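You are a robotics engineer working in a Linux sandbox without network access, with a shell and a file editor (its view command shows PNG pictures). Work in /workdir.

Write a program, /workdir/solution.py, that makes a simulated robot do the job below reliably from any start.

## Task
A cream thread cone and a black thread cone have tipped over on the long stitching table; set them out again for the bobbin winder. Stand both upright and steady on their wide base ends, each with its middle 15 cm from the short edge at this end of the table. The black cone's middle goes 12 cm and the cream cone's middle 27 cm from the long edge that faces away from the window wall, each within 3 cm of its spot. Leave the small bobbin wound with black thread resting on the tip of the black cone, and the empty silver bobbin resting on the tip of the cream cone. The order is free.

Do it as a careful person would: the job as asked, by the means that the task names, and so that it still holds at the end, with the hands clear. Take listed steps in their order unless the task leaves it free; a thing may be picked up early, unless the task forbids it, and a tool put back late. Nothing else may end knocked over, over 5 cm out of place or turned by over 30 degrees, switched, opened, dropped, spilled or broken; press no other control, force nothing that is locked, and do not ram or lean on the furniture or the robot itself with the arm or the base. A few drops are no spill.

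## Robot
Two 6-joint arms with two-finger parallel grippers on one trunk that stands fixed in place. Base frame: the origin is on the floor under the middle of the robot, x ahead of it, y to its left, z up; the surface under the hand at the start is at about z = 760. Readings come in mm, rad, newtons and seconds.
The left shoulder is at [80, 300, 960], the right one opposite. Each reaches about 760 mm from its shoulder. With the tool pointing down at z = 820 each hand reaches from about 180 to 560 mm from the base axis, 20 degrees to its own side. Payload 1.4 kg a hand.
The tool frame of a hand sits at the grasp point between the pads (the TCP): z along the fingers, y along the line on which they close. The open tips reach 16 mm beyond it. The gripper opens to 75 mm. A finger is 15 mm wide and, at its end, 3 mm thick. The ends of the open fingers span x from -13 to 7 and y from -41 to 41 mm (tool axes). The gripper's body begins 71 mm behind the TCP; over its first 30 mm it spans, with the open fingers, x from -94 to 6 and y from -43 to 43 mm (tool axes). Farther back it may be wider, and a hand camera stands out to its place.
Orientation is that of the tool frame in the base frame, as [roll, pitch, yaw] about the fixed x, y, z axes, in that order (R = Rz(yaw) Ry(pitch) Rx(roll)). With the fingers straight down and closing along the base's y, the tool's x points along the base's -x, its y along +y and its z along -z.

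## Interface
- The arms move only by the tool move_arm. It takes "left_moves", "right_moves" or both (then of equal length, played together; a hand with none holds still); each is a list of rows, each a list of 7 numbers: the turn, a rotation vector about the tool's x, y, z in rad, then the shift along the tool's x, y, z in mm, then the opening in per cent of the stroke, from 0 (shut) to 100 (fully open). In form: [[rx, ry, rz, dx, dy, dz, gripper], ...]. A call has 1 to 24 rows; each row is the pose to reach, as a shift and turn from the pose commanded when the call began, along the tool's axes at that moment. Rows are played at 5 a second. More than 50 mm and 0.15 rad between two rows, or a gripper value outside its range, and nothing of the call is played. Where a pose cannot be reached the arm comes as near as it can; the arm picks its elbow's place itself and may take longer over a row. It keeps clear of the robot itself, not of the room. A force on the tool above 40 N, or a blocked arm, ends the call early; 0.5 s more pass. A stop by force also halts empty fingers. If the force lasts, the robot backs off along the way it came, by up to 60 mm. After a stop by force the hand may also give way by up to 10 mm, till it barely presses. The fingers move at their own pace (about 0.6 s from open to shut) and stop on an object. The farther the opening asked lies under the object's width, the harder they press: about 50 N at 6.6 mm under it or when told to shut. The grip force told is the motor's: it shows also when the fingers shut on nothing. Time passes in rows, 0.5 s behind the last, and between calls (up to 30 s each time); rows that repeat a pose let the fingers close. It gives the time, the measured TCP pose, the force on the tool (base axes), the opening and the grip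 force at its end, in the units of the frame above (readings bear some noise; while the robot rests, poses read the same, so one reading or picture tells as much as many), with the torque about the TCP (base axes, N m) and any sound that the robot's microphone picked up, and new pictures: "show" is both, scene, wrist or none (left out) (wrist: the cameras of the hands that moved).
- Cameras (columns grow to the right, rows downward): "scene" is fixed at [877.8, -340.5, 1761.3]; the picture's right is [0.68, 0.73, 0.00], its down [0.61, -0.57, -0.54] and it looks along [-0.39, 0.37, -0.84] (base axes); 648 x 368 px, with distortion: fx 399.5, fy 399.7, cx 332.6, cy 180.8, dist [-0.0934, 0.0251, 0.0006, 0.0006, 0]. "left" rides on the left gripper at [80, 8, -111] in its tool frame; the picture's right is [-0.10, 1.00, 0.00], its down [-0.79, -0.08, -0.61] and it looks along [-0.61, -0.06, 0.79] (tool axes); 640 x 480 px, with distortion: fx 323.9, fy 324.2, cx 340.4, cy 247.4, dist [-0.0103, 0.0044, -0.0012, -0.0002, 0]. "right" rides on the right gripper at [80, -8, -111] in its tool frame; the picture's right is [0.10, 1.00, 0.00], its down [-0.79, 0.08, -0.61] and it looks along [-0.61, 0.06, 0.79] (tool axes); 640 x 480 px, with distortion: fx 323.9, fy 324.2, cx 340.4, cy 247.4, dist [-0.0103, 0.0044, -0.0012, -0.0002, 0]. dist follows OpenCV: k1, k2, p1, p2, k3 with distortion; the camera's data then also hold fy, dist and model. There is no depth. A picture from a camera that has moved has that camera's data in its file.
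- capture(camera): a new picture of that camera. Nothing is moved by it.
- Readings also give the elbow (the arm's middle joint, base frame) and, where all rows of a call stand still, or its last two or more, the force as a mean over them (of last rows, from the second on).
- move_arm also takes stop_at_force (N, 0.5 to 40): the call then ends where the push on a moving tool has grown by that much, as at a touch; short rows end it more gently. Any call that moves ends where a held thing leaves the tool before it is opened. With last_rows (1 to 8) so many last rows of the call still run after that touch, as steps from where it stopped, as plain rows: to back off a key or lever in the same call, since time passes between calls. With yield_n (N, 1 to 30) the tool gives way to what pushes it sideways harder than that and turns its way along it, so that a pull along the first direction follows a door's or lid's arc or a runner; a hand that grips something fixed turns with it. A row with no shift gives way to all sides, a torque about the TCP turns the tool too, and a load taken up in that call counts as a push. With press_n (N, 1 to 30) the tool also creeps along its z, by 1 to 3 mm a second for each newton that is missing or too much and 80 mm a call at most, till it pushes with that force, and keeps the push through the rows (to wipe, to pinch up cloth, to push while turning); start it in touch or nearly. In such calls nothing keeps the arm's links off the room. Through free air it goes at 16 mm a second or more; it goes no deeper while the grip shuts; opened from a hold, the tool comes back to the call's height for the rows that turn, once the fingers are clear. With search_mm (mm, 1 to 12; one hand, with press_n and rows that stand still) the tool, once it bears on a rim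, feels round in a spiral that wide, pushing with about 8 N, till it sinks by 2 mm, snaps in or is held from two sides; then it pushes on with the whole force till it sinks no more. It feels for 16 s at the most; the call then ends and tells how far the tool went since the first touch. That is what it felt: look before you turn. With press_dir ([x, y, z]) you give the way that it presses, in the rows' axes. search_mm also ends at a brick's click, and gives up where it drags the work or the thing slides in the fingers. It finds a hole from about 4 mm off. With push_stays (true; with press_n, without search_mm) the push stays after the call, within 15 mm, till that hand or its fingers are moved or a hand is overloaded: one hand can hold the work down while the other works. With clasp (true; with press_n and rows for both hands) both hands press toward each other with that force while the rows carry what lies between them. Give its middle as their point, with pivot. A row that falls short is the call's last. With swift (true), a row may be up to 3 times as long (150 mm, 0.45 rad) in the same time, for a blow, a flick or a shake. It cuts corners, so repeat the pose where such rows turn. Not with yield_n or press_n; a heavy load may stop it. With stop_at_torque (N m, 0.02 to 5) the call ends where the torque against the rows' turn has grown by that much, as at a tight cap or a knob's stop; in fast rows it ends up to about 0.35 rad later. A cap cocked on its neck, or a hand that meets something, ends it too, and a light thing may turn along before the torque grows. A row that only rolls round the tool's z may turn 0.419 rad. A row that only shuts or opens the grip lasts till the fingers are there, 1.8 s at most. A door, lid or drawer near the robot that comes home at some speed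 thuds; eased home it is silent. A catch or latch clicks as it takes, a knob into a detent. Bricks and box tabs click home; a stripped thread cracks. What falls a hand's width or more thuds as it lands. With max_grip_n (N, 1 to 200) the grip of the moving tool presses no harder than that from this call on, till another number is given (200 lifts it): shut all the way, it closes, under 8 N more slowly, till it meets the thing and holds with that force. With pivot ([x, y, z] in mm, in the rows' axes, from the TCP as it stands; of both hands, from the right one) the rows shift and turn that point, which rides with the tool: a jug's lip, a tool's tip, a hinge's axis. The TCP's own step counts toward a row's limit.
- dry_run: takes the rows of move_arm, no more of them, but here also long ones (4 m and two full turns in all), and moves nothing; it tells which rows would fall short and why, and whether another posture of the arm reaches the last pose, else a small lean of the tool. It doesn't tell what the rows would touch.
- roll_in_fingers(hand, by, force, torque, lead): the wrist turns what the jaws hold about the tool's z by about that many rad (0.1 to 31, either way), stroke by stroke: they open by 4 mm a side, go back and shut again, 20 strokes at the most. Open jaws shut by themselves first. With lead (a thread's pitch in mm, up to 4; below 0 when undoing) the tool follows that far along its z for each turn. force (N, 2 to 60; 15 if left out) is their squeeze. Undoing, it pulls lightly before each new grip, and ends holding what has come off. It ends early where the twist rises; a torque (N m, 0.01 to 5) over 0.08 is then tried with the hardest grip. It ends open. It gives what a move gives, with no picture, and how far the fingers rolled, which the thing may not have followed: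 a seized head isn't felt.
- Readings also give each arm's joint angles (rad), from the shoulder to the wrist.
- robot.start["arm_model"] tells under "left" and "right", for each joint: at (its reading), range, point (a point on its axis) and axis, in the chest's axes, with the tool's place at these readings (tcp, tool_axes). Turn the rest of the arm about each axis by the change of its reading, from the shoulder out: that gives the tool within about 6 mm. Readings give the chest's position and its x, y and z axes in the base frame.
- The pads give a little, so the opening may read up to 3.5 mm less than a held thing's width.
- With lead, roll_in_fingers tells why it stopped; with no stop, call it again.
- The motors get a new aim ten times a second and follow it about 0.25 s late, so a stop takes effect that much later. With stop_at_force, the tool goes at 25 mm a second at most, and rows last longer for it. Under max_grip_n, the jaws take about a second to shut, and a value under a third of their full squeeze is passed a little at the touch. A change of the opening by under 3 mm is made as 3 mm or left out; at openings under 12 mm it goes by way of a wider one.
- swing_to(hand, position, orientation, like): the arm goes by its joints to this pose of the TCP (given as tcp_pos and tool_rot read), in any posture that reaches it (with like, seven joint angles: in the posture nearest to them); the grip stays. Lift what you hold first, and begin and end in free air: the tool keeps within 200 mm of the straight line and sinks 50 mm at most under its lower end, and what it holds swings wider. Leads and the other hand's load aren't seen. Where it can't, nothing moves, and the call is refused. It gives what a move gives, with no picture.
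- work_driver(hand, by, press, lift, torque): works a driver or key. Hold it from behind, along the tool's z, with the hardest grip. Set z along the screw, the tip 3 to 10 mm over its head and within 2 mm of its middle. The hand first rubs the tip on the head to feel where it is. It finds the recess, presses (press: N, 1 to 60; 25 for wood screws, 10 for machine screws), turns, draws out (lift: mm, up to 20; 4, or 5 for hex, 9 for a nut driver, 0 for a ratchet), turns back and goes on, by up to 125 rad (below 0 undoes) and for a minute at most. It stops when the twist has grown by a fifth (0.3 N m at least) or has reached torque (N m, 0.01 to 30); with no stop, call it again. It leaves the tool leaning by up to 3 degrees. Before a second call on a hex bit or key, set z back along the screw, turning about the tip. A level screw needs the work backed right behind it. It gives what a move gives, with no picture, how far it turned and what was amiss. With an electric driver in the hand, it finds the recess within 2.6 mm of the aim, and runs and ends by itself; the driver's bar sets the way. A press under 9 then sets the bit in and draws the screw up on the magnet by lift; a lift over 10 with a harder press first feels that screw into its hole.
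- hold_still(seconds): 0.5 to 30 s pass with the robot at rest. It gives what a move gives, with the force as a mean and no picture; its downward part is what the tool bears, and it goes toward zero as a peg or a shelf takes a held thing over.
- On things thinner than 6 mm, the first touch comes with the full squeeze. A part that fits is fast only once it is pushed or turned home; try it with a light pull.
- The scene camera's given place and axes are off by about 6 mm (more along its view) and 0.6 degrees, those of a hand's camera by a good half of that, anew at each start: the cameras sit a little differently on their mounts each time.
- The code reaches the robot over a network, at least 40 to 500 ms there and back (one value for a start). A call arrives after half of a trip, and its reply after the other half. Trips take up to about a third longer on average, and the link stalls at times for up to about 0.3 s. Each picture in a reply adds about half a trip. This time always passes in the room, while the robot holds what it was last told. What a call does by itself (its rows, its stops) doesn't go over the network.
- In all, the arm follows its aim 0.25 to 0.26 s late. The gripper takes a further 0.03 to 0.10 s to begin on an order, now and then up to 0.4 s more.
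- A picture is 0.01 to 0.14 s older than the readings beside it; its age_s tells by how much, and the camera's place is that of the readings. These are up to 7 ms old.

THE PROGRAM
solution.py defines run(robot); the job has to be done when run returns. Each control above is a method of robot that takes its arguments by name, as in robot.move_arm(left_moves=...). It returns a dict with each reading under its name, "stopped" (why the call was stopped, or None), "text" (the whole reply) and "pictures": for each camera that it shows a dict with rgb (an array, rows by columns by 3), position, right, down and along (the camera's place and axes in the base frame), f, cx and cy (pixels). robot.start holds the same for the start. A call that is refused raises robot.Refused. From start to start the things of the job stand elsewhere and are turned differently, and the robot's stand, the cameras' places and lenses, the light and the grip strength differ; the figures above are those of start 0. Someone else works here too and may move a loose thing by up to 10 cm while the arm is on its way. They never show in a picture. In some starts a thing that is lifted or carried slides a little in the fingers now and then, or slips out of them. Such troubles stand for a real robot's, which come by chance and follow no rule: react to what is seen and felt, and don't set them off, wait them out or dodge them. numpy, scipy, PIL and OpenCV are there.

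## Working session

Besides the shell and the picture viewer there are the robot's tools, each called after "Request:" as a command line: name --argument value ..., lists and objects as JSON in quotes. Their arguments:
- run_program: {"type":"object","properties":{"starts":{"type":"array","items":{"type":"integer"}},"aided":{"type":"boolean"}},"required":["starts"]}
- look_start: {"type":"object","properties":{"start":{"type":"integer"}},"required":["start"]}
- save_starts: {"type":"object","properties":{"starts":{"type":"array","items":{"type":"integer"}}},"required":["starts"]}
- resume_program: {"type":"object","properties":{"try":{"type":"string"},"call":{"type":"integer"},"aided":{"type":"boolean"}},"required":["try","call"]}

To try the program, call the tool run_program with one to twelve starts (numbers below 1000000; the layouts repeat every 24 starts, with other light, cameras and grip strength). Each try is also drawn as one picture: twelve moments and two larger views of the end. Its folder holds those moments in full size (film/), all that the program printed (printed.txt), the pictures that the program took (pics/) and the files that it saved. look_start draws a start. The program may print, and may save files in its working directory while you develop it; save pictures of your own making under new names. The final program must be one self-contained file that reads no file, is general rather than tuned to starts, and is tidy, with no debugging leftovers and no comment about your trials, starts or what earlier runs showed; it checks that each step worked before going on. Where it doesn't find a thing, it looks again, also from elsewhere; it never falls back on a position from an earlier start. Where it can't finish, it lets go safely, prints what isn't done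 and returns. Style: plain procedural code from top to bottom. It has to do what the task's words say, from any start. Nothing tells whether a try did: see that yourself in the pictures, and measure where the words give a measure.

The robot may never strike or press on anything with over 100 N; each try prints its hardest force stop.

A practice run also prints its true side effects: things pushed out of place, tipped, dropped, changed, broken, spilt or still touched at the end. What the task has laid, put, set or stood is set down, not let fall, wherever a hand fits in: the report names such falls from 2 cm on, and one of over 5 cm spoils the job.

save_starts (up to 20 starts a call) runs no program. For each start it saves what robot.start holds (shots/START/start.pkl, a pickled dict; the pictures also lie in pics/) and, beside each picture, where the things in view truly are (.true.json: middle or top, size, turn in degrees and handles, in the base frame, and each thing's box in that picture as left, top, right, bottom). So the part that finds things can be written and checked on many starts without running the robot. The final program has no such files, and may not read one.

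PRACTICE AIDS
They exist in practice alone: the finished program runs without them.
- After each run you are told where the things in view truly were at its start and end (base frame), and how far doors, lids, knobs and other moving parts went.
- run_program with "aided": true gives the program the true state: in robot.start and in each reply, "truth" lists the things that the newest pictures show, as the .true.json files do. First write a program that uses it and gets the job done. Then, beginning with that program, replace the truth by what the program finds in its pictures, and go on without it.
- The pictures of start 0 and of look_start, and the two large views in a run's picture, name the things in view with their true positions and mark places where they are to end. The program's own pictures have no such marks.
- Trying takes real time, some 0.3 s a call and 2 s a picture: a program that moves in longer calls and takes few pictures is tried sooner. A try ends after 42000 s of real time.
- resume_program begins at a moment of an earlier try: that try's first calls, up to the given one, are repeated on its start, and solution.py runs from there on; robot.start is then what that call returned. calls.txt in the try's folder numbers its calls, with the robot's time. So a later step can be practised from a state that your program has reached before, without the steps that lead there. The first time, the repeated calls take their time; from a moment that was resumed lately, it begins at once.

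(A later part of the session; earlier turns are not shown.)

```bash
cd /workdir/dev; cat p4_job.py
```

```text
# ---------------------------------------------------------------- choosing how to take and put down

def favoured_side(job, name):
    """Each new attempt comes from another side."""
    return LOOKING_SIDES[job.attempts[name] % len(LOOKING_SIDES)]


def grasps(thing, side):
    """The ways to take a thing: cost, place of the TCP, axes of the tool and opening of the fingers."""
    all_round = np.radians(np.arange(-180, 180, 8))
    if thing.shape is not CONE:
        table_tilt = Rotation.from_rotvec(np.cross(UP, thing.axis)).as_matrix()
        leans = np.radians((-7, 0, 8, 15, 23, 30, 38, 45, 49))
        for heading, lean, opening in product(all_round, leans, (48.0, 38.0)):
            axes = table_tilt @ tool_axes(heading, lean)
            glare = 2.5 * max(np.sin(GLARE_HEADING) - np.sin(heading), 0.0)
            cost = max(1.2 * lean, 0.8 - 2.0 * lean) + 0.4 * abs(heading - side) + glare - opening / 30
            yield cost, thing.centre - axes @ BOBBIN_IN_TOOL, axes, opening
    elif stands(thing):
        for heading, lean in product(all_round, np.radians((15, 30))):
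            yield lean + 0.4 * abs(heading - side), thing.centre + 20.0 * thing.axis, tool_axes(heading, lean), STROKE
    else:
        to_base = np.arctan2(-thing.axis[1], -thing.axis[0])
        leans, skews = np.radians((-45, -30, -15, 0, 15, 30, 45, 52)), np.radians((0, -8, 8, -15, 15))
        for flip, lean, skew, roll, opening in product((0.0, np.pi), leans, skews, (0.0, -0.3, 0.3), (STROKE, 66.0)):
            axes = Rotation.from_rotvec(roll * thing.axis).as_matrix() @ tool_axes(to_base + flip + skew, lean)
            cost = max(0.5 * (0.8 - lean), 7.0 * (lean - 0.8)) + 2.0 * abs(skew) + 1.5 * abs(roll) - opening / 30
            yield cost, thing.centre + 14.0 * thing.axis + (3.0 + 12.0 * abs(roll)) * UP, axes, opening


def back_off(thing, axes):
    """From the grasp to where the hand hovers over a thing and sees it."""
    if thing.shape is not CONE:
        return 32.0 * UP - 14.0 * axes[:, 2]
    return 60.0 * UP - 20.0 * axes[:, 2] if stands(thing) else 40.0 * UP - 40.0 * axes[:, 2]


def least_room(job, name):
    """The clearance that is asked for; a thing that proves hard to get at is given less."""
    return max(AMPLE_ROOM - 4.0 * job.attempts[name], -8.0)


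def free_places(job, hand, name, height):
    """Places out of the way, first those that are handy for this arm, have much room and keep it off the rail."""
    along, across = np.meshgrid(np.arange(70.0, 340.0, 45.0), np.arange(70.0, 480.0, 45.0))
    places, post, foot = on_table(job, along.ravel(), across.ravel(), height), on_table(job, *RAIL_POST), arm_foot(hand)
    keep_off = [spot(job, other) for other in SPOTS] + [post]
    keep_off += [thing.centre for other, thing in job.things.items() if other != name]
    apart = np.min([level_distance(places, place) for place in keep_off], axis=0)
    past_post = np.abs(np.cross(unit((places - foot) * [1, 1, 0]), post - foot)[:, 2])
    costs = (np.square((level_distance(places, foot) - 410.0) / 130) - np.minimum(apart, 170.0) / 40
             + np.maximum(130.0 - past_post, 0.0) / 10)
    return [places[k] for k in np.argsort(costs) if apart[k] > 125.0]


def releases(job, hand, name, load, axes, errand, least, headroom):
    """Poses of the tool that put its load down for this errand with at least this room: the best for each place.

    The errands are "spot" for a cone, "tip" for a bobbin, and "aside" for either, much as it is turned.
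    """
    if load.shape is not CONE:
        axes = axes @ turn("y", max(lean_of(axes) - np.radians(45.0), 0.0))  # keeps the camera off the table
    axis, but = axes @ load.axis, [name]
    if errand != "aside":
        tilt = max(np.arccos(min(axis[2], 1.0)) - (SEEMING_TILT if errand == "tip" else 0.0), 0.0)
        axes = Rotation.from_rotvec(unit(np.cross(axis, UP)) * tilt).as_matrix() @ axes
    if errand == "aside":
        goals = free_places(job, hand, name, -lowest(Thing(shape=load.shape, centre=np.zeros(3), axis=axis)))
    elif errand == "spot":
        goals = [spot(job, name)]
    elif CONE_OF[name] in job.done and lean_of(axes) < np.radians(35.0):
        goals, but = [seat_on(job.things[CONE_OF[name]])], [name, CONE_OF[name]]
    else:
        return
    around = obstacles(job, hand, but) + [0, 0, 0, 12.0 if errand == "aside" else 0.0]
    opening = STROKE if load.shape is CONE else 48.0
    for centre in goals:
        options = []
        for spin in np.radians(np.arange(0, 360, 8)):
            turned = turn("z", spin) @ axes
            place, pointing = centre - turned @ load.centre, turned @ load.axis
            room = room_at(job, hand, place + np.outer([0.0, 0.6, 1.0], headroom * UP), turned, opening, around, load)
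            if room > least:
                if pointing[2] < 0.5:
                    askew = 3.0 * abs(np.arctan2(-pointing[1], -pointing[0]) - bearing(hand, centre))
                else:
                    askew = 0.4 * abs(heading_of(turned))
                options.append((askew - min(room, 30.0) / 20, place, turned))
        if options:
            yield min(options, key=lambda option: option[0])[1:]


def plan_grasp(job, name, errands):
    """The best grasp of a thing for the first of these errands that can be done, with ample room if any; else None."""
    thing, least, options, cut_off = job.things[name], least_room(job, name), [], set()
    for hand in SIDE:
        around = obstacles(job, hand, [name])
        for cost, place, axes, opening in grasps(thing, favoured_side(job, name)):
            way = [place + share * back_off(thing, axes) for share in (0.0, 0.4, 1.0)]
            room = room_at(job, hand, way, axes, opening, around)
            if room > least:
                cost += effort(job, hand, place, axes) - min(room, 10.0) / 15 - min(room, 25.0) / 40
                options.append(SimpleNamespace(cost=cost, room=room, hand=hand, place=place, axes=axes,
                                               opening=opening))
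    for least, errand in product(sorted({AMPLE_ROOM, least}, reverse=True), errands):
        unfit = set()
        for grasp in sorted((grasp for grasp in options if grasp.room > least), key=lambda grasp: grasp.cost):
            hand, load = grasp.hand, in_tool(thing, grasp.place, grasp.axes)
            hold = (hand, round(np.arctan2(load.axis[0], load.axis[2]) / 0.12))
            side = (hand, round(heading_of(grasp.axes) / 0.3))
            if hold in unfit or side in cut_off:
                continue
            if not any(releases(job, hand, name, load, grasp.axes, errand, least, 60.0)):
                unfit.add(hold)
                continue
            grasp.path = route(job, hand, grasp.place + back_off(thing, grasp.axes), grasp.axes, grasp.opening)
            if grasp.path is not None:
                return grasp
            cut_off.add(side)
    return None


# ---------------------------------------------------------------- taking and putting down

def forget(job, name):
    job.done.discard(name)
    if name in job.things:
        job.last_seen[name] = job.things.pop(name).centre


def neighbours(job, name):
    """The names of this thing and of those near it."""
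    return {other for other, thing in job.things.items() if level_distance(thing.centre, job.things[name].centre) < 150}


def sight_again(job, view, name, radius):
    """Bring the note of a thing up to date from this picture."""
    thing = sight(view, job.things[name], radius)
    if thing is None:
        forget(job, name)
        raise Setback(f"the {TITLES[name]} is not where it was")
    job.things[name] = thing
    return thing


def look_closely(job, name, side, hands):
    view = look_at(job, job.things[name].centre, max(side, GLARE_HEADING), 140.0, hands)
    if view is not None and name not in take_in(job, view):
        sight_again(job, view, name, 60.0)


def hover_over(job, name, errands):
    """Bring a hand over a thing, first high and then low, planning anew till what it sees agrees with its plan."""
    hand = None
    for count in range(6):
        grasp, before = plan_grasp(job, name, errands), job.things[name]
        if grasp is None and count == 0:
            look_closely(job, name, favoured_side(job, name), SIDE)
            continue
        if grasp is None:
            for other in neighbours(job, name) - job.done:
                forget(job, other)
            raise Setback(f"there is no room to take the {TITLES[name]}")
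        if grasp.hand != hand:
            hand = grasp.hand
            look_closely(job, name, heading_of(grasp.axes), [hand])
            continue
        make_way(job, hand)
        job.opening[hand] = grasp.opening
        go_along(job, hand, grasp.path)
        view = look(job, hand)
        for other in neighbours(job, name) - {name}:
            job.things[other] = sight(view, job.things[other], 25.0) or job.things[other]
        thing = sight_again(job, view, name, 35.0)
        grasp.place = grasp.place + thing.centre - before.centre
        room = room_at(job, hand, [grasp.place], grasp.axes, grasp.opening, obstacles(job, hand, [name]))
        if (level_distance(thing.centre, before.centre) < 22.0 and room > least_room(job, name) - count
                and (thing.shape is not CONE or thing.axis @ before.axis > np.cos(0.12))):
            return grasp
    raise Setback(f"the {TITLES[name]} is somewhere else at each look")


def reach_round(job, name, grasp):
    """Lower the open fingers round a thing, till their camera shows it between them; a bobbin's go onto the table."""
    hand, axes, thing = grasp.hand, grasp.axes, job.things[name]
    offset, is_cone = grasp.place - thing.centre, thing.shape is CONE
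    job.opening[hand] = grasp.opening
    for count in range(5):
        glide(job, hand, thing.centre + offset + 0.45 * back_off(thing, axes), axes, within=4.0)
        if count == 0:
            thing = sight_again(job, look(job, hand), name, 20.0)
        if is_cone:
            glide(job, hand, thing.centre + offset, axes, within=4.0)
        else:
            touch_down(job, hand, thing.centre + offset, axes)
        view, (place, reached) = look(job, hand), read_pose(job, hand)
        thing = sight_again(job, view, name, 20.0)
        if thing.shape is SOME_BOBBIN:  # its size is not known, but it rests where the fingers touch
            end = FINGER_END + [0, grasp.opening / 2, 0]
            touch = min(place + np.vstack([end, end * [1, -1, 1]]) @ reached.T, key=thing.axis.dot)
            thing.centre = onto_plane(view, thing.centre, touch + SOME_BOBBIN[-1, 0] * thing.axis, thing.axis)
        miss = np.abs(turn("z", -heading_of(axes)) @ (thing.centre + offset - place))
        if np.all(miss < ([12.0, 8.0, 15.0] if is_cone else [4.0 + 0.5 * count, 6.0, 6.0 + count])):
            return thing
    raise Setback(f"the fingers do not get round the {TITLES[name]}")


def name_by_feel(job, name, width):
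    """Which bobbin is in the fingers; if it is the other one, their notes change places."""
    felt = "empty" if width > BETWEEN_BOBBINS else "wound"
    if felt == name or felt in job.done:
        return name
    for notes in (job.things, job.last_seen):
        notes.pop(name, None)
        if felt in notes:
            notes[name] = notes.pop(felt)
    return felt


def pick_up(job, name, errands):
    """Take a thing and lift it a little; gives the hand that holds it."""
    grasp = hover_over(job, name, errands)
    hand, thing, is_cone = grasp.hand, reach_round(job, name, grasp), name in SPOTS
    relax(job, hand)
    forget(job, name)
    set_fingers(job, hand, 0.0, max_grip_n=40.0 if is_cone else 20.0)
    width = job.reply[hand + "_opening"]
    if not (40.0 < width < 62.0 if is_cone else 20.0 < width < 28.0):
        raise Setback(f"the fingers missed the {TITLES[name]}")
    job.held = name if is_cone else name_by_feel(job, name, width)
    load = in_tool(thing, *read_pose(job, hand))
    job.load[hand] = Thing(shape=BOBBINS.get(job.held, CONE), centre=load.centre * [1, 0, 1], axis=load.axis)
    rise(job, hand, 45.0 if is_cone else 28.0)
    check_load(job, hand)
    return hand


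def check_load(job, hand):
    """Make sure that the load is still held, and see how it sits in the fingers now; gives the picture."""
    if job.reply[hand + "_opening"] < 10.0:
        raise Setback(f"the {TITLES[job.held]} has slipped out")
    view, (place, axes) = look(job, hand), read_pose(job, hand)
    load, loose = placed(job.load[hand], place, axes), np.array([6.0, 6.0, 6.0, 0.1, 0.1, 0.1])
    fits = [fit(view, load, loose)]
    if fits[0].score < 0.5:
        step = 4.0 if load.shape is CONE else 2.0
        swung = Rotation.from_rotvec(np.outer(np.arange(-0.5, 0.51, 0.1), axes[:, 1])).apply(load.axis)
        fits += search(view, load.shape, grid_round(load.centre, 5 * step, step, axes.T[::2]), swung, step, 2, loose)
    fits[0].score += 0.05
    seen = max(fits, key=lambda thing: thing.score)
    if seen.score > CONE_MATCH:
        job.load[hand] = in_tool(seen, place, axes)
    return view


def carry(job, hand, errand):
    """Bring the load over its place for this errand; gives the pose that puts it down, or None if there is none."""
    least, headroom = least_room(job, job.held) - 4.0, 45.0 if job.held in SPOTS else 35.0
    for place, axes in releases(job, hand, job.held, job.load[hand], job.aim[hand][1], errand, least, headroom):
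        path = route(job, hand, place + headroom * UP, axes, job.opening[hand])
        if path is not None:
            go_along(job, hand, path)
            check_load(job, hand)
            return place, axes
    return None


def let_go(job, hand):
    """Open the fingers round what has been set down and lift them off it.

    They leave a bobbin only just open: their ends may rest on the cone's tip and would drag it along.
    """
    relax(job, hand)
    thing = placed(job.load[hand], *read_pose(job, hand))
    is_cone = thing.shape is CONE
    job.things[job.held] = thing if is_cone else Thing(shape=SOME_BOBBIN, centre=thing.centre, axis=UP)
    job.held = job.load[hand] = None
    set_fingers(job, hand, STROKE if is_cone else job.reply[hand + "_opening"] + 7.0)
    if not is_cone:
        rise(job, hand, 12.0)
        job.opening[hand] = 48.0
    rise(job, hand, 80.0 if is_cone else 30.0)


def lower_to_table(job, hand):
    place, axes = read_pose(job, hand)
    place = place - (lowest(placed(job.load[hand], place, axes)) - TABLE_Z) * UP
    touch_down(job, hand, place, axes)


def put_aside(job, hand):
    if carry(job, hand, "aside") is None:
        raise Setback(f"there is no free place for the {TITLES[job.held]}")
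    lower_to_table(job, hand)
    let_go(job, hand)


def recover(job):
    """After a setback: set down what is still held, free the fingers and lift the hands."""
    def set_down_here(job, hand):
        lower_to_table(job, hand)
        let_go(job, hand)

    def draw_back(job, hand):
        if job.opening[hand] == 0.0 and job.reply[hand + "_opening"] > 10.0:
            set_fingers(job, hand, min(job.reply[hand + "_opening"] + 20.0, STROKE))
        job.load[hand] = None
        if read_pose(job, hand)[0][2] < TABLE_Z + 135.0:
            rise(job, hand, 60.0)

    for hand, step in product(SIDE, (put_aside, set_down_here, draw_back)):
        if job.load[hand] is not None and job.reply[hand + "_opening"] < 10.0:
            job.last_seen[job.held] = read_pose(job, hand)[0] * [1, 1, 0] + TABLE_Z * UP
            job.load[hand] = None
        if step is draw_back or job.load[hand] is not None:
            try:
                step(job, hand)
            except Setback as trouble:
                print(f"While drawing back: {trouble}.")
    job.held = None


# ---------------------------------------------------------------- the job

def off_spot(job, name, cone):
    return level_distance(cone.centre, spot(job, name))


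def check_cone(job, name, hand=None):
    """See from a hand that a cone stands, and that it is the right one."""
    for view in views_of(job, name, hand):
        cone = sight(view, job.things[name], 60.0)
        if cone is not None and stands(cone) and cone_name(view, cone) in (name, None):
            job.things[name] = cone
            return
    forget(job, name)
    raise Setback(f"the {TITLES[name]} does not stand where it was put")


def check_spot(job, name, allowed):
    """A standing cone is done when an overview shows it on its spot; if none shows it, the hand's word counts."""
    job.done.discard(name)
    cone, shown = job.things[name], place_in_overview(job, name)
    shift_spots(job, cone.centre, shown)
    miss = off_spot(job, name, cone) if shown is None else level_distance(shown, on_table(job, *SPOTS[name]))
    if miss > (2 * allowed if shown is None else allowed):
        job.misplaced[name] = shown
        raise Setback(f"the {TITLES[name]} stands {miss:.0f} mm off its spot")
    job.done.add(name)


def check_bobbin(job, name, hand=None):
    """A bobbin is done when a hand's camera shows it well on its cone's tip."""
    stood = False
    for view in views_of(job, CONE_OF[name], hand):
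        cone = sight(view, job.things[CONE_OF[name]], 60.0)
        stood = stood or cone is not None
        bobbin = cone and bobbin_on_tip(view, cone, name)
        if bobbin is not None:
            job.things.update({CONE_OF[name]: cone, name: bobbin})
            forget(job, name)
            job.done.add(name)
            return
    for lost in [name] if stood else [name, CONE_OF[name]]:
        forget(job, lost)
    raise Setback(f"the {TITLES[name]} does not rest on the tip")


def set_cone(job, name):
    """Stand a cone on its spot, once the bobbins that it would crowd are out of the way."""
    for lost in (CONE_OF.keys() & job.last_seen) - job.things.keys() - job.done:
        hunt(job, lost)
    for _ in CONE_OF:
        crowding = [other for other in CONE_OF if other in job.things.keys() - job.done
                    and off_spot(job, name, job.things[other]) < 115.0]
        if crowding and job.attempts[name] < 4:
            put_aside(job, pick_up(job, crowding[0], ["aside"]))
    hand = pick_up(job, name, ["spot", "aside"] if job.attempts[name] else ["spot"])
    spot_is_known = shift_spots(job, job.last_seen[name], job.misplaced.pop(name, None))
    for tries_left in (2, 1, 0):
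        pose = carry(job, hand, "spot")
        if pose is None:
            return put_aside(job, hand)
        touch_down(job, hand, spot(job, name) - pose[1] @ job.load[hand].centre, pose[1])
        cone = placed(job.load[hand], *read_pose(job, hand))
        if not spot_is_known:
            shift_spots(job, cone.centre, place_in_scene(job, cone))
        if off_spot(job, name, cone) < 11.0 or not tries_left:
            break
        rise(job, hand, 40.0)
    let_go(job, hand)
    check_cone(job, name, hand)
    check_spot(job, name, 17.0)


def place_over_tip(job, hand, height=None):
    """Where the tool has to be for the held bobbin to rest on the middle of its cone's tip, as its camera sees both.

    height is that of the tool when the bobbin bore on the tip, which is surer than the picture's depth.
    """
    view, (place, axes) = check_load(job, hand), read_pose(job, hand)
    bobbin = placed(job.load[hand], place, axes)
    cover(view, balls(bobbin.centre, 13.5))
    seat = seat_on(sight_again(job, view, CONE_OF[job.held], 40.0))
    if height is not None:
        seat = onto_plane(view, seat, bobbin.centre + (height - place[2]) * UP, UP)
    return place + seat - bobbin.centre


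def set_bobbin(job, name):
    """Rest a bobbin on its cone's tip; one that has to be taken awkwardly is first put where it is handier."""
    hand = pick_up(job, name, ["tip", "aside"])
    name = job.held
    pose = carry(job, hand, "tip")
    if pose is None:
        return put_aside(job, hand)
    place, axes = place_over_tip(job, hand), pose[1]
    glide(job, hand, place + 12.0 * UP, axes, within=2.5)
    place = place_over_tip(job, hand)
    glide(job, hand, place + 6.0 * UP, axes, within=2.0)
    touch_down(job, hand, place, axes)
    height = read_pose(job, hand)[0][2] - 0.5
    for allowed in (3.0, 3.0, 3.5, 4.0, 5.0, 6.0):
        relax(job, hand)  # pressed, the cone leans
        place, reached = place_over_tip(job, hand, height), read_pose(job, hand)[0]
        if level_distance(place, reached) < allowed and abs(reached[2] - height) < allowed:
            let_go(job, hand)
            return check_bobbin(job, name, hand)
        rise(job, hand, 8.0)
        glide(job, hand, place + 6.0 * UP, axes, within=2.0)
        glide(job, hand, place - 1.0 * UP, axes, pace=7.0)
    raise Setback(f"the {TITLES[name]} does not come onto the middle of the tip")


def review(job):
    """See that all that was done still holds."""
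    for name, cone in CONE_OF.items():
        if name in job.done and cone in job.done:
            check_bobbin(job, name)
        elif cone in job.done:
            check_cone(job, cone)
    for name in SPOTS:
        if name in job.done:
            check_spot(job, name, 24.0)


def next_thing(job):
    """The cones come first, and a bobbin only when its cone stands; None when nothing more can be done."""
    waiting = [name for name in TITLES if name not in job.done and job.attempts[name] < MOST_ATTEMPTS
               and (name in SPOTS or CONE_OF[name] in job.done)]
    return min(waiting, key=lambda name: (name not in SPOTS, job.attempts[name], name not in job.things), default=None)


def attend_to(job, name):
    if name not in job.things and not hunt(job, name):
        job.attempts[name] = MOST_ATTEMPTS
        raise Setback(f"the {TITLES[name]} is nowhere to be seen")
    try:
        (set_cone if name in SPOTS else set_bobbin)(job, name)
    finally:
        job.attempts[name] += 1


def try_to(job, step, *arguments):
    try:
        step(job, *arguments)
    except (Setback, job.robot.Refused) as trouble:
        print(f"Setback: {trouble}.")
        recover(job)
        return False
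    return True


def run(robot):
    job = SimpleNamespace(
        robot=robot, reply=robot.start, aim={}, rest={}, opening=dict.fromkeys(SIDE, STROKE), load=dict.fromkeys(SIDE),
        held=None, mount_errors={hand: [] for hand in SIDE}, spot_shift=np.zeros(3), corner=None, table_axes=None,
        rail=np.zeros((0, 4)), clutter={}, things={}, last_seen={}, misplaced={}, done=set(),
        attempts=dict.fromkeys(TITLES, 0))
    for hand in SIDE:
        job.aim[hand] = read_pose(job, hand)
        job.rest[hand] = np.array([250.0, job.aim[hand][0][1], 940.0])
    try_to(job, find_table)
    if job.corner is None:
        print("Not done: the table is not to be seen, so nothing was moved.")
        return
    try_to(job, survey)
    for _ in range(4):
        while (name := next_thing(job)) is not None:
            try_to(job, attend_to, name)
        if try_to(job, review):
            break
    try_to(job, park_both)
    for name, title in TITLES.items():
        if name not in job.done:
            print(f"Not done: the {title} is not in its place.")
```

```bash
cd /workdir/dev; cat dbg.py build.sh lg.sh ed.py; ls /workdir /workdir/dev | head -200
```

```text
import pickle, time, copy
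np.set_printoptions(precision=1, suppress=True, linewidth=220)
_D = SimpleNamespace(n=0, job=None, t0=time.time(), truth=None, fits=[])
_print = print


def log(*a):
    with open("log.txt", "a") as f:
        _print((f"[{_D.job.reply['time_s']:.0f}|{time.time() - _D.t0:.0f}] " if _D.job else "") + " ".join(map(str, a)).replace("np.float64", "").replace("array", ""), file=f)


def print(*a):
    log("PRINT", *a)
    _print(*a)


def _s(t):
    if t is None:
        return "None"
    return f"({getattr(t, 'score', 0):.2f} {t.centre} ax {(100 * t.axis).round().astype(int)})"


def _wrap(name, before=None, after=None):
    f = globals()[name]

    def g(*a, **k):
        if hasattr(a[0], "robot"):
            _D.job = a[0]
        if before:
            log(name, before(*a, **k))
        r = f(*a, **k)
        if after:
            log(name, "->", after(r, *a, **k))
        return r
    globals()[name] = g


_follow = follow


def follow(job, hand, poses, pace=30.0, **o):
    _D.job = job
    try:
        _follow(job, hand, poses, pace, **o)
    finally:
        r = job.reply
        ex = {a: b for a, b in r.items() if not a.startswith(("left_", "right_", "chest", "left joints", "right joints")) and a not in ("pictures", "truth", "text", "taken", "time_s", "stopped")}
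        p, R = read_pose(job, hand)
        log("      mv", hand, len(poses), "at", p, "defl", p - job.aim[hand][0], "F", r[hand + "_force"], "q2 %.2f" % joints_for(hand, p, R)[2], "op", r[hand + "_opening"], r[hand + "_grasp_force"], ("EXTRA", ex) if ex else "")


_look = look


def look(job, camera):
    _D.job = job
    robot, got = job.robot, {}
    smalls = []

    def capture(camera):
        got["r"] = robot.capture(camera=camera)
        smalls.append(cv2.resize(np.asarray(got["r"]["pictures"][camera]["rgb"], np.float32).mean(2), (160, 120), interpolation=cv2.INTER_AREA))
        return got["r"]
    job.robot = SimpleNamespace(capture=capture, hold_still=robot.hold_still)
    try:
        view = _look(job, camera)
    finally:
        job.robot = robot
    import inspect
    tag = [f.function for f in inspect.stack(0)[1:7] if f.function not in ("g", "look_at", "look_from", "views_of", "place_in_overview")][0]
    state = {k: v for k, v in vars(job).items() if k != "robot"}
    state["reply"] = {k: v for k, v in job.reply.items() if k not in ("pictures", "arm_model", "truth")}
    v = {k: x for k, x in vars(view).items() if k not in ("edges", "rgb", "hidden", "glare")}
    pickle.dump(dict(job=state, view=v, rgb=cv2.imencode(".png", view.rgb)[1], hidden=cv2.imencode(".png", view.hidden)[1], truth=got["r"].get("truth")), open(f"v{_D.n:03d}_{camera}_{tag}.pkl", "wb"))
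    log(f"  LOOK {_D.n} {camera} {tag}", [int(100 * np.percentile(np.abs(a / a.mean() - b / b.mean()), 99)) for a, b in zip(smalls, smalls[1:])], "TRUE " + "; ".join(f"{t['name'][:6]} {t['centre']} {t['tilt']}" for t in got["r"]["truth"] if "centre" in t and ('cone' in t['name'] or 'bobbin' in t['name'])) if got["r"].get("truth") else "")
    _D.n += 1
    _D.fits = []
    return view


_wrap("table_in", after=lambda r, v: r and (r[0], np.degrees(r[1][0, 1])))
_wrap("cones_in", after=lambda r, v, *a: " ".join(_s(t) + str(cone_name(v, t)) for t in r if t.score > .25))
_wrap("bobbins_in", after=lambda r, v, *a: " ".join(_s(t) for t in r))
_wrap("place_over_tip", after=lambda r, job, h, height=None: (height, r - read_pose(job, h)[0]))
_wrap("reach_round", after=lambda r, job, n, g: _s(in_tool(r, *read_pose(job, g.hand))))
_wrap("name_by_feel", after=lambda r, job, n, w: (n, w, r))
_fit = fit


def fit(view, guess, loose):
    _D.fits.append(_fit(view, guess, loose))
    return _D.fits[-1]


_wrap("take_in", after=lambda r, job, v: (list(r), "clutter", len(job.clutter["hand"]) // 4, "mounts", {h: len(m) for h, m in job.mount_errors.items()}))
_wrap("sight", after=lambda r, v, t, rad: _s(r) + (f" moved {r.centre - t.centre}" if r else f" {[round(t.score, 2) for t in _D.fits[-3:]]}"))
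_wrap("bobbin_on_tip", after=lambda r, v, c, n: _s(r) + (f" off {r.centre - seat_on(c)}" if r else ""))
_wrap("plan_grasp", after=lambda g, job, n, e: g and f"{n} {e} {g.hand} cost {g.cost:.2f} {g.place} head {np.degrees(heading_of(g.axes)):.0f} lean {np.degrees(np.arccos(-g.axes[2, 2])):.0f} op {g.opening} room {room_at(job, g.hand, [g.place], g.axes, g.opening, obstacles(job, g.hand, [n])):.0f}")
_wrap("carry", after=lambda r, job, h, e: r and f"{e} {r[0]} head {np.degrees(heading_of(r[1])):.0f} lean {np.degrees(np.arccos(-r[1][2, 2])):.0f}")
_wrap("check_load", after=lambda r, job, h: (_s(job.load[h]), [round(t.score, 2) for t in _D.fits]))
_wrap("set_right", after=lambda r, job, v: (r, v.position))
_wrap("shift_spots", after=lambda r, job, a, b: (r, "shift", job.spot_shift, b is not None and {n: (b - on_table(job, *SPOTS[n]))[:2] for n in SPOTS if level_distance(b, on_table(job, *SPOTS[n])) < 80}))
for _n in ("attend_to", "hunt", "pick_up", "put_aside", "let_go", "recover", "review", "touch_down", "check_cone", "check_bobbin", "check_spot"):
    _wrap(_n, before=lambda job, *a: "=== " + " ".join(str(x) for x in a if not isinstance(x, np.ndarray)))
_review = review


def review(job):
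    _review(job)
    for name in SPOTS:
        for view in overviews(job, name):
            pass


_run = run


def run(robot):
    try:
        _run(robot)
    finally:
        log("END", _D.job.done, _D.job.attempts)
#!/bin/bash
cd /workdir/dev
if [ "$1" = final ]; then cat p0_head.py p1_motion.py p2_vision.py p3_find.py p4_job.py > ../solution.py
else cat p0_head.py p1_motion.py p2_vision.py p3_find.py p4_job.py dbg.py > ../solution.py; fi
python3 -m py_compile ../solution.py && wc -l ../solution.py; rm -rf ../__pycache__
#!/bin/bash
# lg.sh run [from-regex] : condensed log ; T=1 keeps truth
f=$(ls -d /workdir/runs/*$1)/log.txt
if [ -n "$MV" ]; then cat $f; else grep -v -E "  mv |touch_down|sight -> None \[(0.0, )?0.0\]|_in -> $" $f; fi | if [ -n "$T" ]; then sed -E 's/\.0//g'; else sed -E 's/TRUE.*//'; fi | sed -E 's/, .mounts.*//; s/\|[0-9]+\]/]/' | awk -v p="${2:-.}" '$0~p{f=1} f' | cut -c1-${W:-170}
def sub(f,a,b):
    f='/workdir/dev/'+f
    s=open(f).read();assert s.count(a)==1,(f,a,s.count(a));open(f,'w').write(s.replace(a,b))
/workdir:
dev
pics
runs
shots
solution.py
start0

/workdir/dev:
base0.py
build.sh
conefits.pkl
dbg.py
e.py
e1.py
e2.py
e3.py
e4.py
ed.py
errs.pkl
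final_027.py
glare0.pkl
glare1.pkl
kin0.py
lg.sh
mont.py
n1.py
n2.py
names0.pkl
names1.pkl
nn0.pkl
nn1.pkl
o1.txt
o2.txt
off.py
old1
old2
old3
old4
old5
old6
p0_head.py
p1_motion.py
p2_vision.py
p3_find.py
p4_job.py
rows57.pkl
scenefits.pkl
scenefits2.pkl
show.py
sv.py
t1.py
t10.py
t100.py
t101.py
t102.py
t103.py
t104.py
t105.py
t106.py
t107.py
t108.py
t109.py
t11.py
t110.py
t111.py
t112.py
t113.py
t2.py
t20.py
t21.py
t22.py
t23.py
t24.py
t25.py
t26.py
t27.py
t28.py
t29.py
t3.py
t30.py
t31.py
t32.py
t33.py
t34.py
t35.py
t36.py
t37.py
t38.py
t39.py
t4.py
t40.py
t41.py
t42.py
t43.py
t44.py
t45.py
t46.py
t47.py
t48.py
t49.py
t5.py
t50.py
t51.py
t52.py
t53.py
t54.py
t55.py
t56.py
t57.py
t58.py
t59.py
t6.py
t60.py
t61.py
t62.py
t63.py
t64.py
t65.py
t66.py
t67.py
t68.py
t69.py
t7.py
t70.py
t71.py
t72.py
t8.py
t80.py
t81.py
t82.py
t83.py
t84.py
t85.py
t86.py
t87.py
t9.py
t90.py
t91.py
t92.py
t93.py
t94.py
t95.py
t96.py
t97.py
t98.py
t99.py
v0.py
x1.py
x2.py
x3.py
```

```bash
cd /workdir/dev; ls /workdir/runs | tail -12; T=1 W=230 ./lg.sh 033_start429 2>/dev/null | grep -v "bobbins_in\|take_in" | awk '/check_cone|check_spot/{f=1} f' | head -120
```

```text
032_start407
032_start410
032_start412
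032_start415
033_start394
033_start405
033_start407
033_start410
033_start412
033_start418
033_start429
033_start431
[148] check_cone === black left
[148]   LOOK 20 left check_cone [2] TRUE thread [633, 0, 787] 96; thread [400, 79, 822] 0; empty  [366, -282, 766] 0; bobbin [518, -142, 765] 0; thread [685, -240, 822] 0
[148] sight -> (0.68 [395.1  75.9 822.2] ax [ -3   0 100]) moved [ 2.2  0.7 -1.4]
[148] check_spot === black 17
[158]   LOOK 21 right overviews [2] TRUE thread [633, 0, 787] 96; thread [400, 79, 822] 0; empty  [366, -282, 766] 0; bobbin [518, -142, 765] 0
[158] set_right -> (np.True_, ([  94.1,   28. , 1105.4]))
[158] sight -> (0.60 [368.9  80.2 823. ] ax [ -1   1 100]) moved [-26.2   4.3   0.5]
[158] shift_spots -> (np.True_, 'shift', ([26.2, -4.3, -0. ]), {'black': ([-6.2,  1.7])})
[158] attend_to === cream
[158] pick_up === cream ['spot']
[158] plan_grasp -> cream ['spot'] right cost -3.47 [621.   -6.9 803.2] head 2 lean 45 op 75 room 41
[165]   LOOK 22 right look_closely [8] TRUE thread [633, 0, 787] 96; thread [339, 71, 822] 0; empty  [366, -282, 766] 0; bobbin [518, -142, 765] 0; thread [685, -240, 822] 0; thread [765, -240, 822] 0
[165] cones_in -> (0.67 [632.8  -4.6 794. ] ax [-99  -4 -10])cream (0.55 [731.6  -8.2 789.3] ax [ 98 -10 -17])None
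[165] plan_grasp -> cream ['spot'] right cost -3.66 [618.9  -5.1 795.6] head 2 lean 45 op 75 room 34
[174]   LOOK 23 right hover_over [29, 4] TRUE thread [633, 0, 787] 96; thread [339, 71, 822] 0; empty  [366, -282, 766] 0; bobbin [518, -142, 765] 0; thread [685, -240, 822] 0; thread [765, -240, 822] 0
[174] sight -> (0.69 [633.4  -2.4 791.7] ax [-99  -4 -10]) moved [ 0.6  2.2 -2.3]
[177]   LOOK 24 right reach_round [8] TRUE thread [633, 0, 787] 96; thread [339, 71, 822] 0; empty  [366, -282, 766] 0; bobbin [518, -142, 765] 0; thread [685, -240, 822] 0; thread [765, -240, 822] 0
[177] sight -> (0.68 [632.1   0.8 791.4] ax [-99  -4 -11]) moved [-1.3  3.2 -0.3]
[180]   LOOK 25 right reach_round [2] TRUE thread [633, 0, 787] 96; thread [339, 71, 822] 0; empty  [366, -282, 766] 0; bobbin [518, -142, 765] 0; thread [685, -240, 822] 0; thread [765, -240, 822] 0
[180] sight -> (0.65 [632.3   2.9 790.7] ax [-99  -4 -12]) moved [ 0.2  2.2 -0.7]
[180] reach_round -> (00 [-6.1  2.8 14.8] ax [ 79   0 -62])
[188]   LOOK 26 right check_load [10] TRUE thread [623, -7, 794] 93; thread [339, 71, 822] 0; empty  [366, -282, 766] 0; bobbin [518, -142, 765] 0; thread [685, -240, 822] 0; thread [765, -240, 822] 0
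[188] check_load -> ('(00 [ 7.5  0.3 25.6] ax [ 78  -2 -63])', [(0.68)])
[188] shift_spots -> (False, 'shift', ([26.2, -4.3, -0. ]), False)
[200]   LOOK 27 right check_load [1] TRUE thread [393, -90, 842] 4; thread [339, 71, 822] 0; empty  [366, -282, 766] 0; bobbin [518, -142, 765] 0; thread [685, -240, 822] 0; thread [765, -240, 822] 0
[200] check_load -> ('(00 [ 7.8  0.7 26.4] ax [ 77  -1 -64])', [(0.65)])
[200] carry -> spot [379.8 -62.2 832.8] head 147 lean 51
[205]   LOOK 28 scene place_in_scene [] TRUE thread [399, -89, 823] 0; thread [339, 71, 822] 0; empty  [366, -282, 766] 0; bobbin [518, -142, 765] 0; thread [685, -240, 822] 0; thread [765, -240, 822] 0
[205] shift_spots -> (False, 'shift', ([26.2, -4.3, -0. ]), False)
[205] let_go === right
[212] check_cone === cream right
[212]   LOOK 29 right check_cone [4] TRUE thread [399, -89, 822] 0; thread [339, 71, 822] 0; empty  [366, -282, 766] 0; bobbin [518, -142, 765] 0; thread [685, -240, 822] 0; thread [765, -240, 822] 0
[212] sight -> (0.58 [403.7 -80.9 838.6] ax [ -5   6 100]) moved [ 2.3 -5.2  1.3]
[212] check_spot === cream 17
[222]   LOOK 30 right overviews [5] TRUE thread [399, -89, 822] 0; thread [339, 71, 822] 0; empty  [366, -282, 766] 0; bobbin [518, -142, 765] 0
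[222] set_right -> (np.True_, ([  92.6,  -66.4, 1131.6]))
[222] sight -> (0.52 [368.3 -86.3 823.3] ax [  0   2 100]) moved [-35.4  -5.3   0.8]
[222] shift_spots -> (np.True_, 'shift', ([35.4,  5.3,  0. ]), {'cream': ([ -5.8, -14.8])})
[222] attend_to === wound
[222] pick_up === wound ['tip', 'aside']
[222] plan_grasp -> wound ['tip', 'aside'] right cost -2.10 [ 518.7 -140.4  774.3] head 12 lean 23 op 48 room 35
[229]   LOOK 31 right look_closely [1] TRUE thread [399, -89, 822] 0; thread [339, 71, 822] 0; empty  [366, -282, 766] 0; bobbin [518, -142, 765] 0; thread [685, -240, 822] 0; thread [765, -240, 822] 0
[229] sight -> None [(02)]
[229] sight -> None [(0.11), (0.16), (0.11)]
[229] plan_grasp -> wound ['tip', 'aside'] right cost -2.23 [ 522.3 -148.1  769.1] head 12 lean 23 op 48 room 41
[235]   LOOK 32 right hover_over [1] TRUE thread [399, -89, 822] 0; thread [339, 71, 822] 0; empty  [366, -282, 766] 0; bobbin [518, -142, 765] 0; thread [685, -240, 822] 0; thread [765, -240, 822] 0
[235] sight -> None [(01)]
[235] sight -> (0.71 [ 526.1 -142.5  758.8] ax [  0   4 100]) moved [0.4 5.1 0.1]
[238]   LOOK 33 right reach_round [9] TRUE thread [399, -89, 822] 0; thread [339, 71, 822] 0; empty  [366, -282, 766] 0; bobbin [518, -142, 765] 0; thread [685, -240, 822] 0; thread [765, -240, 822] 0
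[238] sight -> (0.70 [ 525.  -138.3  759.6] ax [ -1   5 100]) moved [-1.1  4.3  0.8]
[242]   LOOK 34 right reach_round [1] TRUE thread [399, -89, 822] 0; thread [339, 71, 822] 0; empty  [366, -282, 766] 0; bobbin [518, -142, 765] 0; thread [685, -240, 822] 0; thread [765, -240, 822] 0
[242] sight -> (0.69 [ 526.  -138.2  759.4] ax [ -2   6 100]) moved [ 1.   0.1 -0.2]
[249]   LOOK 35 right reach_round [6] TRUE thread [399, -89, 822] 0; thread [339, 71, 822] 0; empty  [366, -282, 766] 0; bobbin [518, -142, 765] 0; thread [685, -240, 822] 0; thread [765, -240, 822] 0
[249] sight -> (0.70 [ 526.5 -138.6  759.8] ax [ -1   6 100]) moved [ 7.9  1.7 -5. ]
[249] reach_round -> (00 [-0.2 -0.5 13.5] ax [-39   4 -92])
[255] name_by_feel -> ('wound', 23.1, 'wound')
[257]   LOOK 36 right check_load [4] TRUE thread [399, -89, 822] 0; thread [339, 71, 822] 0; empty  [366, -282, 766] 0; bobbin [517, -143, 792] 0; thread [685, -240, 822] 0; thread [765, -240, 822] 0
[257] check_load -> ('(00 [-2.5 -0.4 16.6] ax [-36   4 -93])', [(0.68)])
[263]   LOOK 37 right check_load [2] TRUE thread [399, -89, 822] 0; thread [339, 71, 822] 0; empty  [366, -282, 766] 0; bobbin [388, 74, 923] 1
[263] check_load -> ('(00 [-0.4 -0.3 14.6] ax [-35   2 -94])', [(0.62)])
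[263] carry -> tip [384.1  75.8 904.7] head 4 lean 24
[263]   LOOK 38 right check_load [4] TRUE thread [399, -89, 822] 0; thread [339, 71, 822] 0; empty  [366, -282, 766] 0; bobbin [388, 74, 923] 1
[263] check_load -> ('(00 [ 0.2 -0.2 13.8] ax [-35   2 -94])', [(0.6)])
[263] sight -> None [(0.12), (0.12), (0.1)]
[263] PRINT Setback: the black cone is not where it was.
[263] recover === 
[263] put_aside === right
[272] PRINT While drawing back: the right arm stopped: stopped in row 17 (right hand): the arm was blocked (hand on something outside); the commanded pose is now the measured one.
[279] PRINT While drawing back: the right arm stopped: stopped in row 23 (right hand): the arm was blocked (hand on something outside); the commanded pose is now the measured one.
[283] attend_to === black
[283] hunt === black
[295]   LOOK 39 left hunt [3] 
[295] sight -> (0.62 [403.3 -99.5 832. ] ax [-9  5 99]) moved [ -0.5 -18.5  -6.7]
[295] cones_in -> (0.71 [333.4  55.1 826.6] ax [ -5   1 100])black
[295] pick_up === black ['spot', 'aside']
[295] plan_grasp -> black ['spot', 'aside'] left cost -0.84 [332.3  55.4 846.6] head 44 lean 15 op 75 room 41
[304]   LOOK 40 left look_closely [3] 
[304] sight -> None [(05), (0.29), (09)]
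[304] cones_in -> (0.61 [331.   52.3 827.5] ax [ -7   1 100])black
[304] plan_grasp -> black ['spot', 'aside'] left cost -0.95 [329.6  52.5 847.5] head 44 lean 15 op 75 room 41
[311]   LOOK 41 left hover_over [5] 
[311] sight -> (0.59 [335.   55.  828.6] ax [ -9   0 100]) moved [4.  2.8 1.1]
[315]   LOOK 42 left reach_round [3] 
[315] sight -> (0.63 [331.2  54.5 827.2] ax [ -7   1 100]) moved [-3.8 -0.5 -1.4]
[319]   LOOK 43 left reach_round [8] 
[319] sight -> (0.61 [328.8  54.1 826.7] ax [ -7   1 100]) moved [-2.4 -0.4 -0.5]
[319] reach_round -> (00 [ 3.7 -1.3 19.4] ax [-21   6 -98])
[326]   LOOK 44 left check_load [9] 
[326] check_load -> ('(00 [ 1.4 -0.2 19.3] ax [-20   5 -98])', [(0.68)])
[326] shift_spots -> (False, 'shift', ([35.4,  5.3,  0. ]), False)
[331]   LOOK 45 left check_load [3] 
[331] check_load -> ('(00 [ 1.6  0.2 19.4] ax [-20   5 -98])', [(0.66)])
[331] carry -> spot [407.9  83.1 841.7] head -4 lean 12
[336]   LOOK 46 scene place_in_scene [] 
[336] shift_spots -> (False, 'shift', ([35.4,  5.3,  0. ]), False)
[336] let_go === left
[343] check_cone === black left
[343]   LOOK 47 left check_cone [3] 
[343] sight -> (0.57 [407.8  81.8 828.5] ax [ -7   2 100]) moved [ 0.8 -1.2  0.3]
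[343] check_spot === black 17
[353]   LOOK 48 right overviews [3] 
[353] set_right -> (False, ([  97.8,  197.4, 1131.5]))
[357]   LOOK 49 right overviews [2] 
[357] set_right -> (False, ([  68.5,  224.4, 1115.2]))
[361]   LOOK 50 right overviews [2] 
[361] set_right -> (np.True_, ([  93.1,  -15.2, 1114.7]))
[361] sight -> None [(01), (0.31), (0.1)]
[361] shift_spots -> (False, 'shift', ([35.4,  5.3,  0. ]), False)
[361] attend_to === empty
[361] pick_up === empty ['tip', 'aside']
[361] plan_grasp -> empty ['tip', 'aside'] right cost -0.92 [ 371.6 -279.5  798.6] head -36 lean 32 op 48 room 9
[367]   LOOK 51 right look_closely [3] 
[367] sight -> None [(0.14), (0.13), (0.1)]
[367] sight -> (0.30 [ 371.4 -284.4  787.7] ax [ -3   2 100]) moved [-4.3 -2.  -1. ]
[367] plan_grasp -> empty ['tip', 'aside'] right cost -0.76 [ 367.3 -281.6  797.6] head -36 lean 32 op 48 room 6
[374]   LOOK 52 right hover_over [6] 
[374] sight -> (0.58 [ 357.6 -283.3  774.4] ax [ -1   3 100]) moved [-13.8   1.2 -13.3]
[374] plan_grasp -> empty ['tip', 'aside'] right cost -1.15 [ 353.4 -280.8  784.3] head -28 lean 31 op 38 room 10
[379]   LOOK 53 right hover_over [1] 
[379] sight -> (0.65 [ 357.8 -282.9  772.2] ax [ -1   5 100]) moved [ 0.3  0.4 -2.2]
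```

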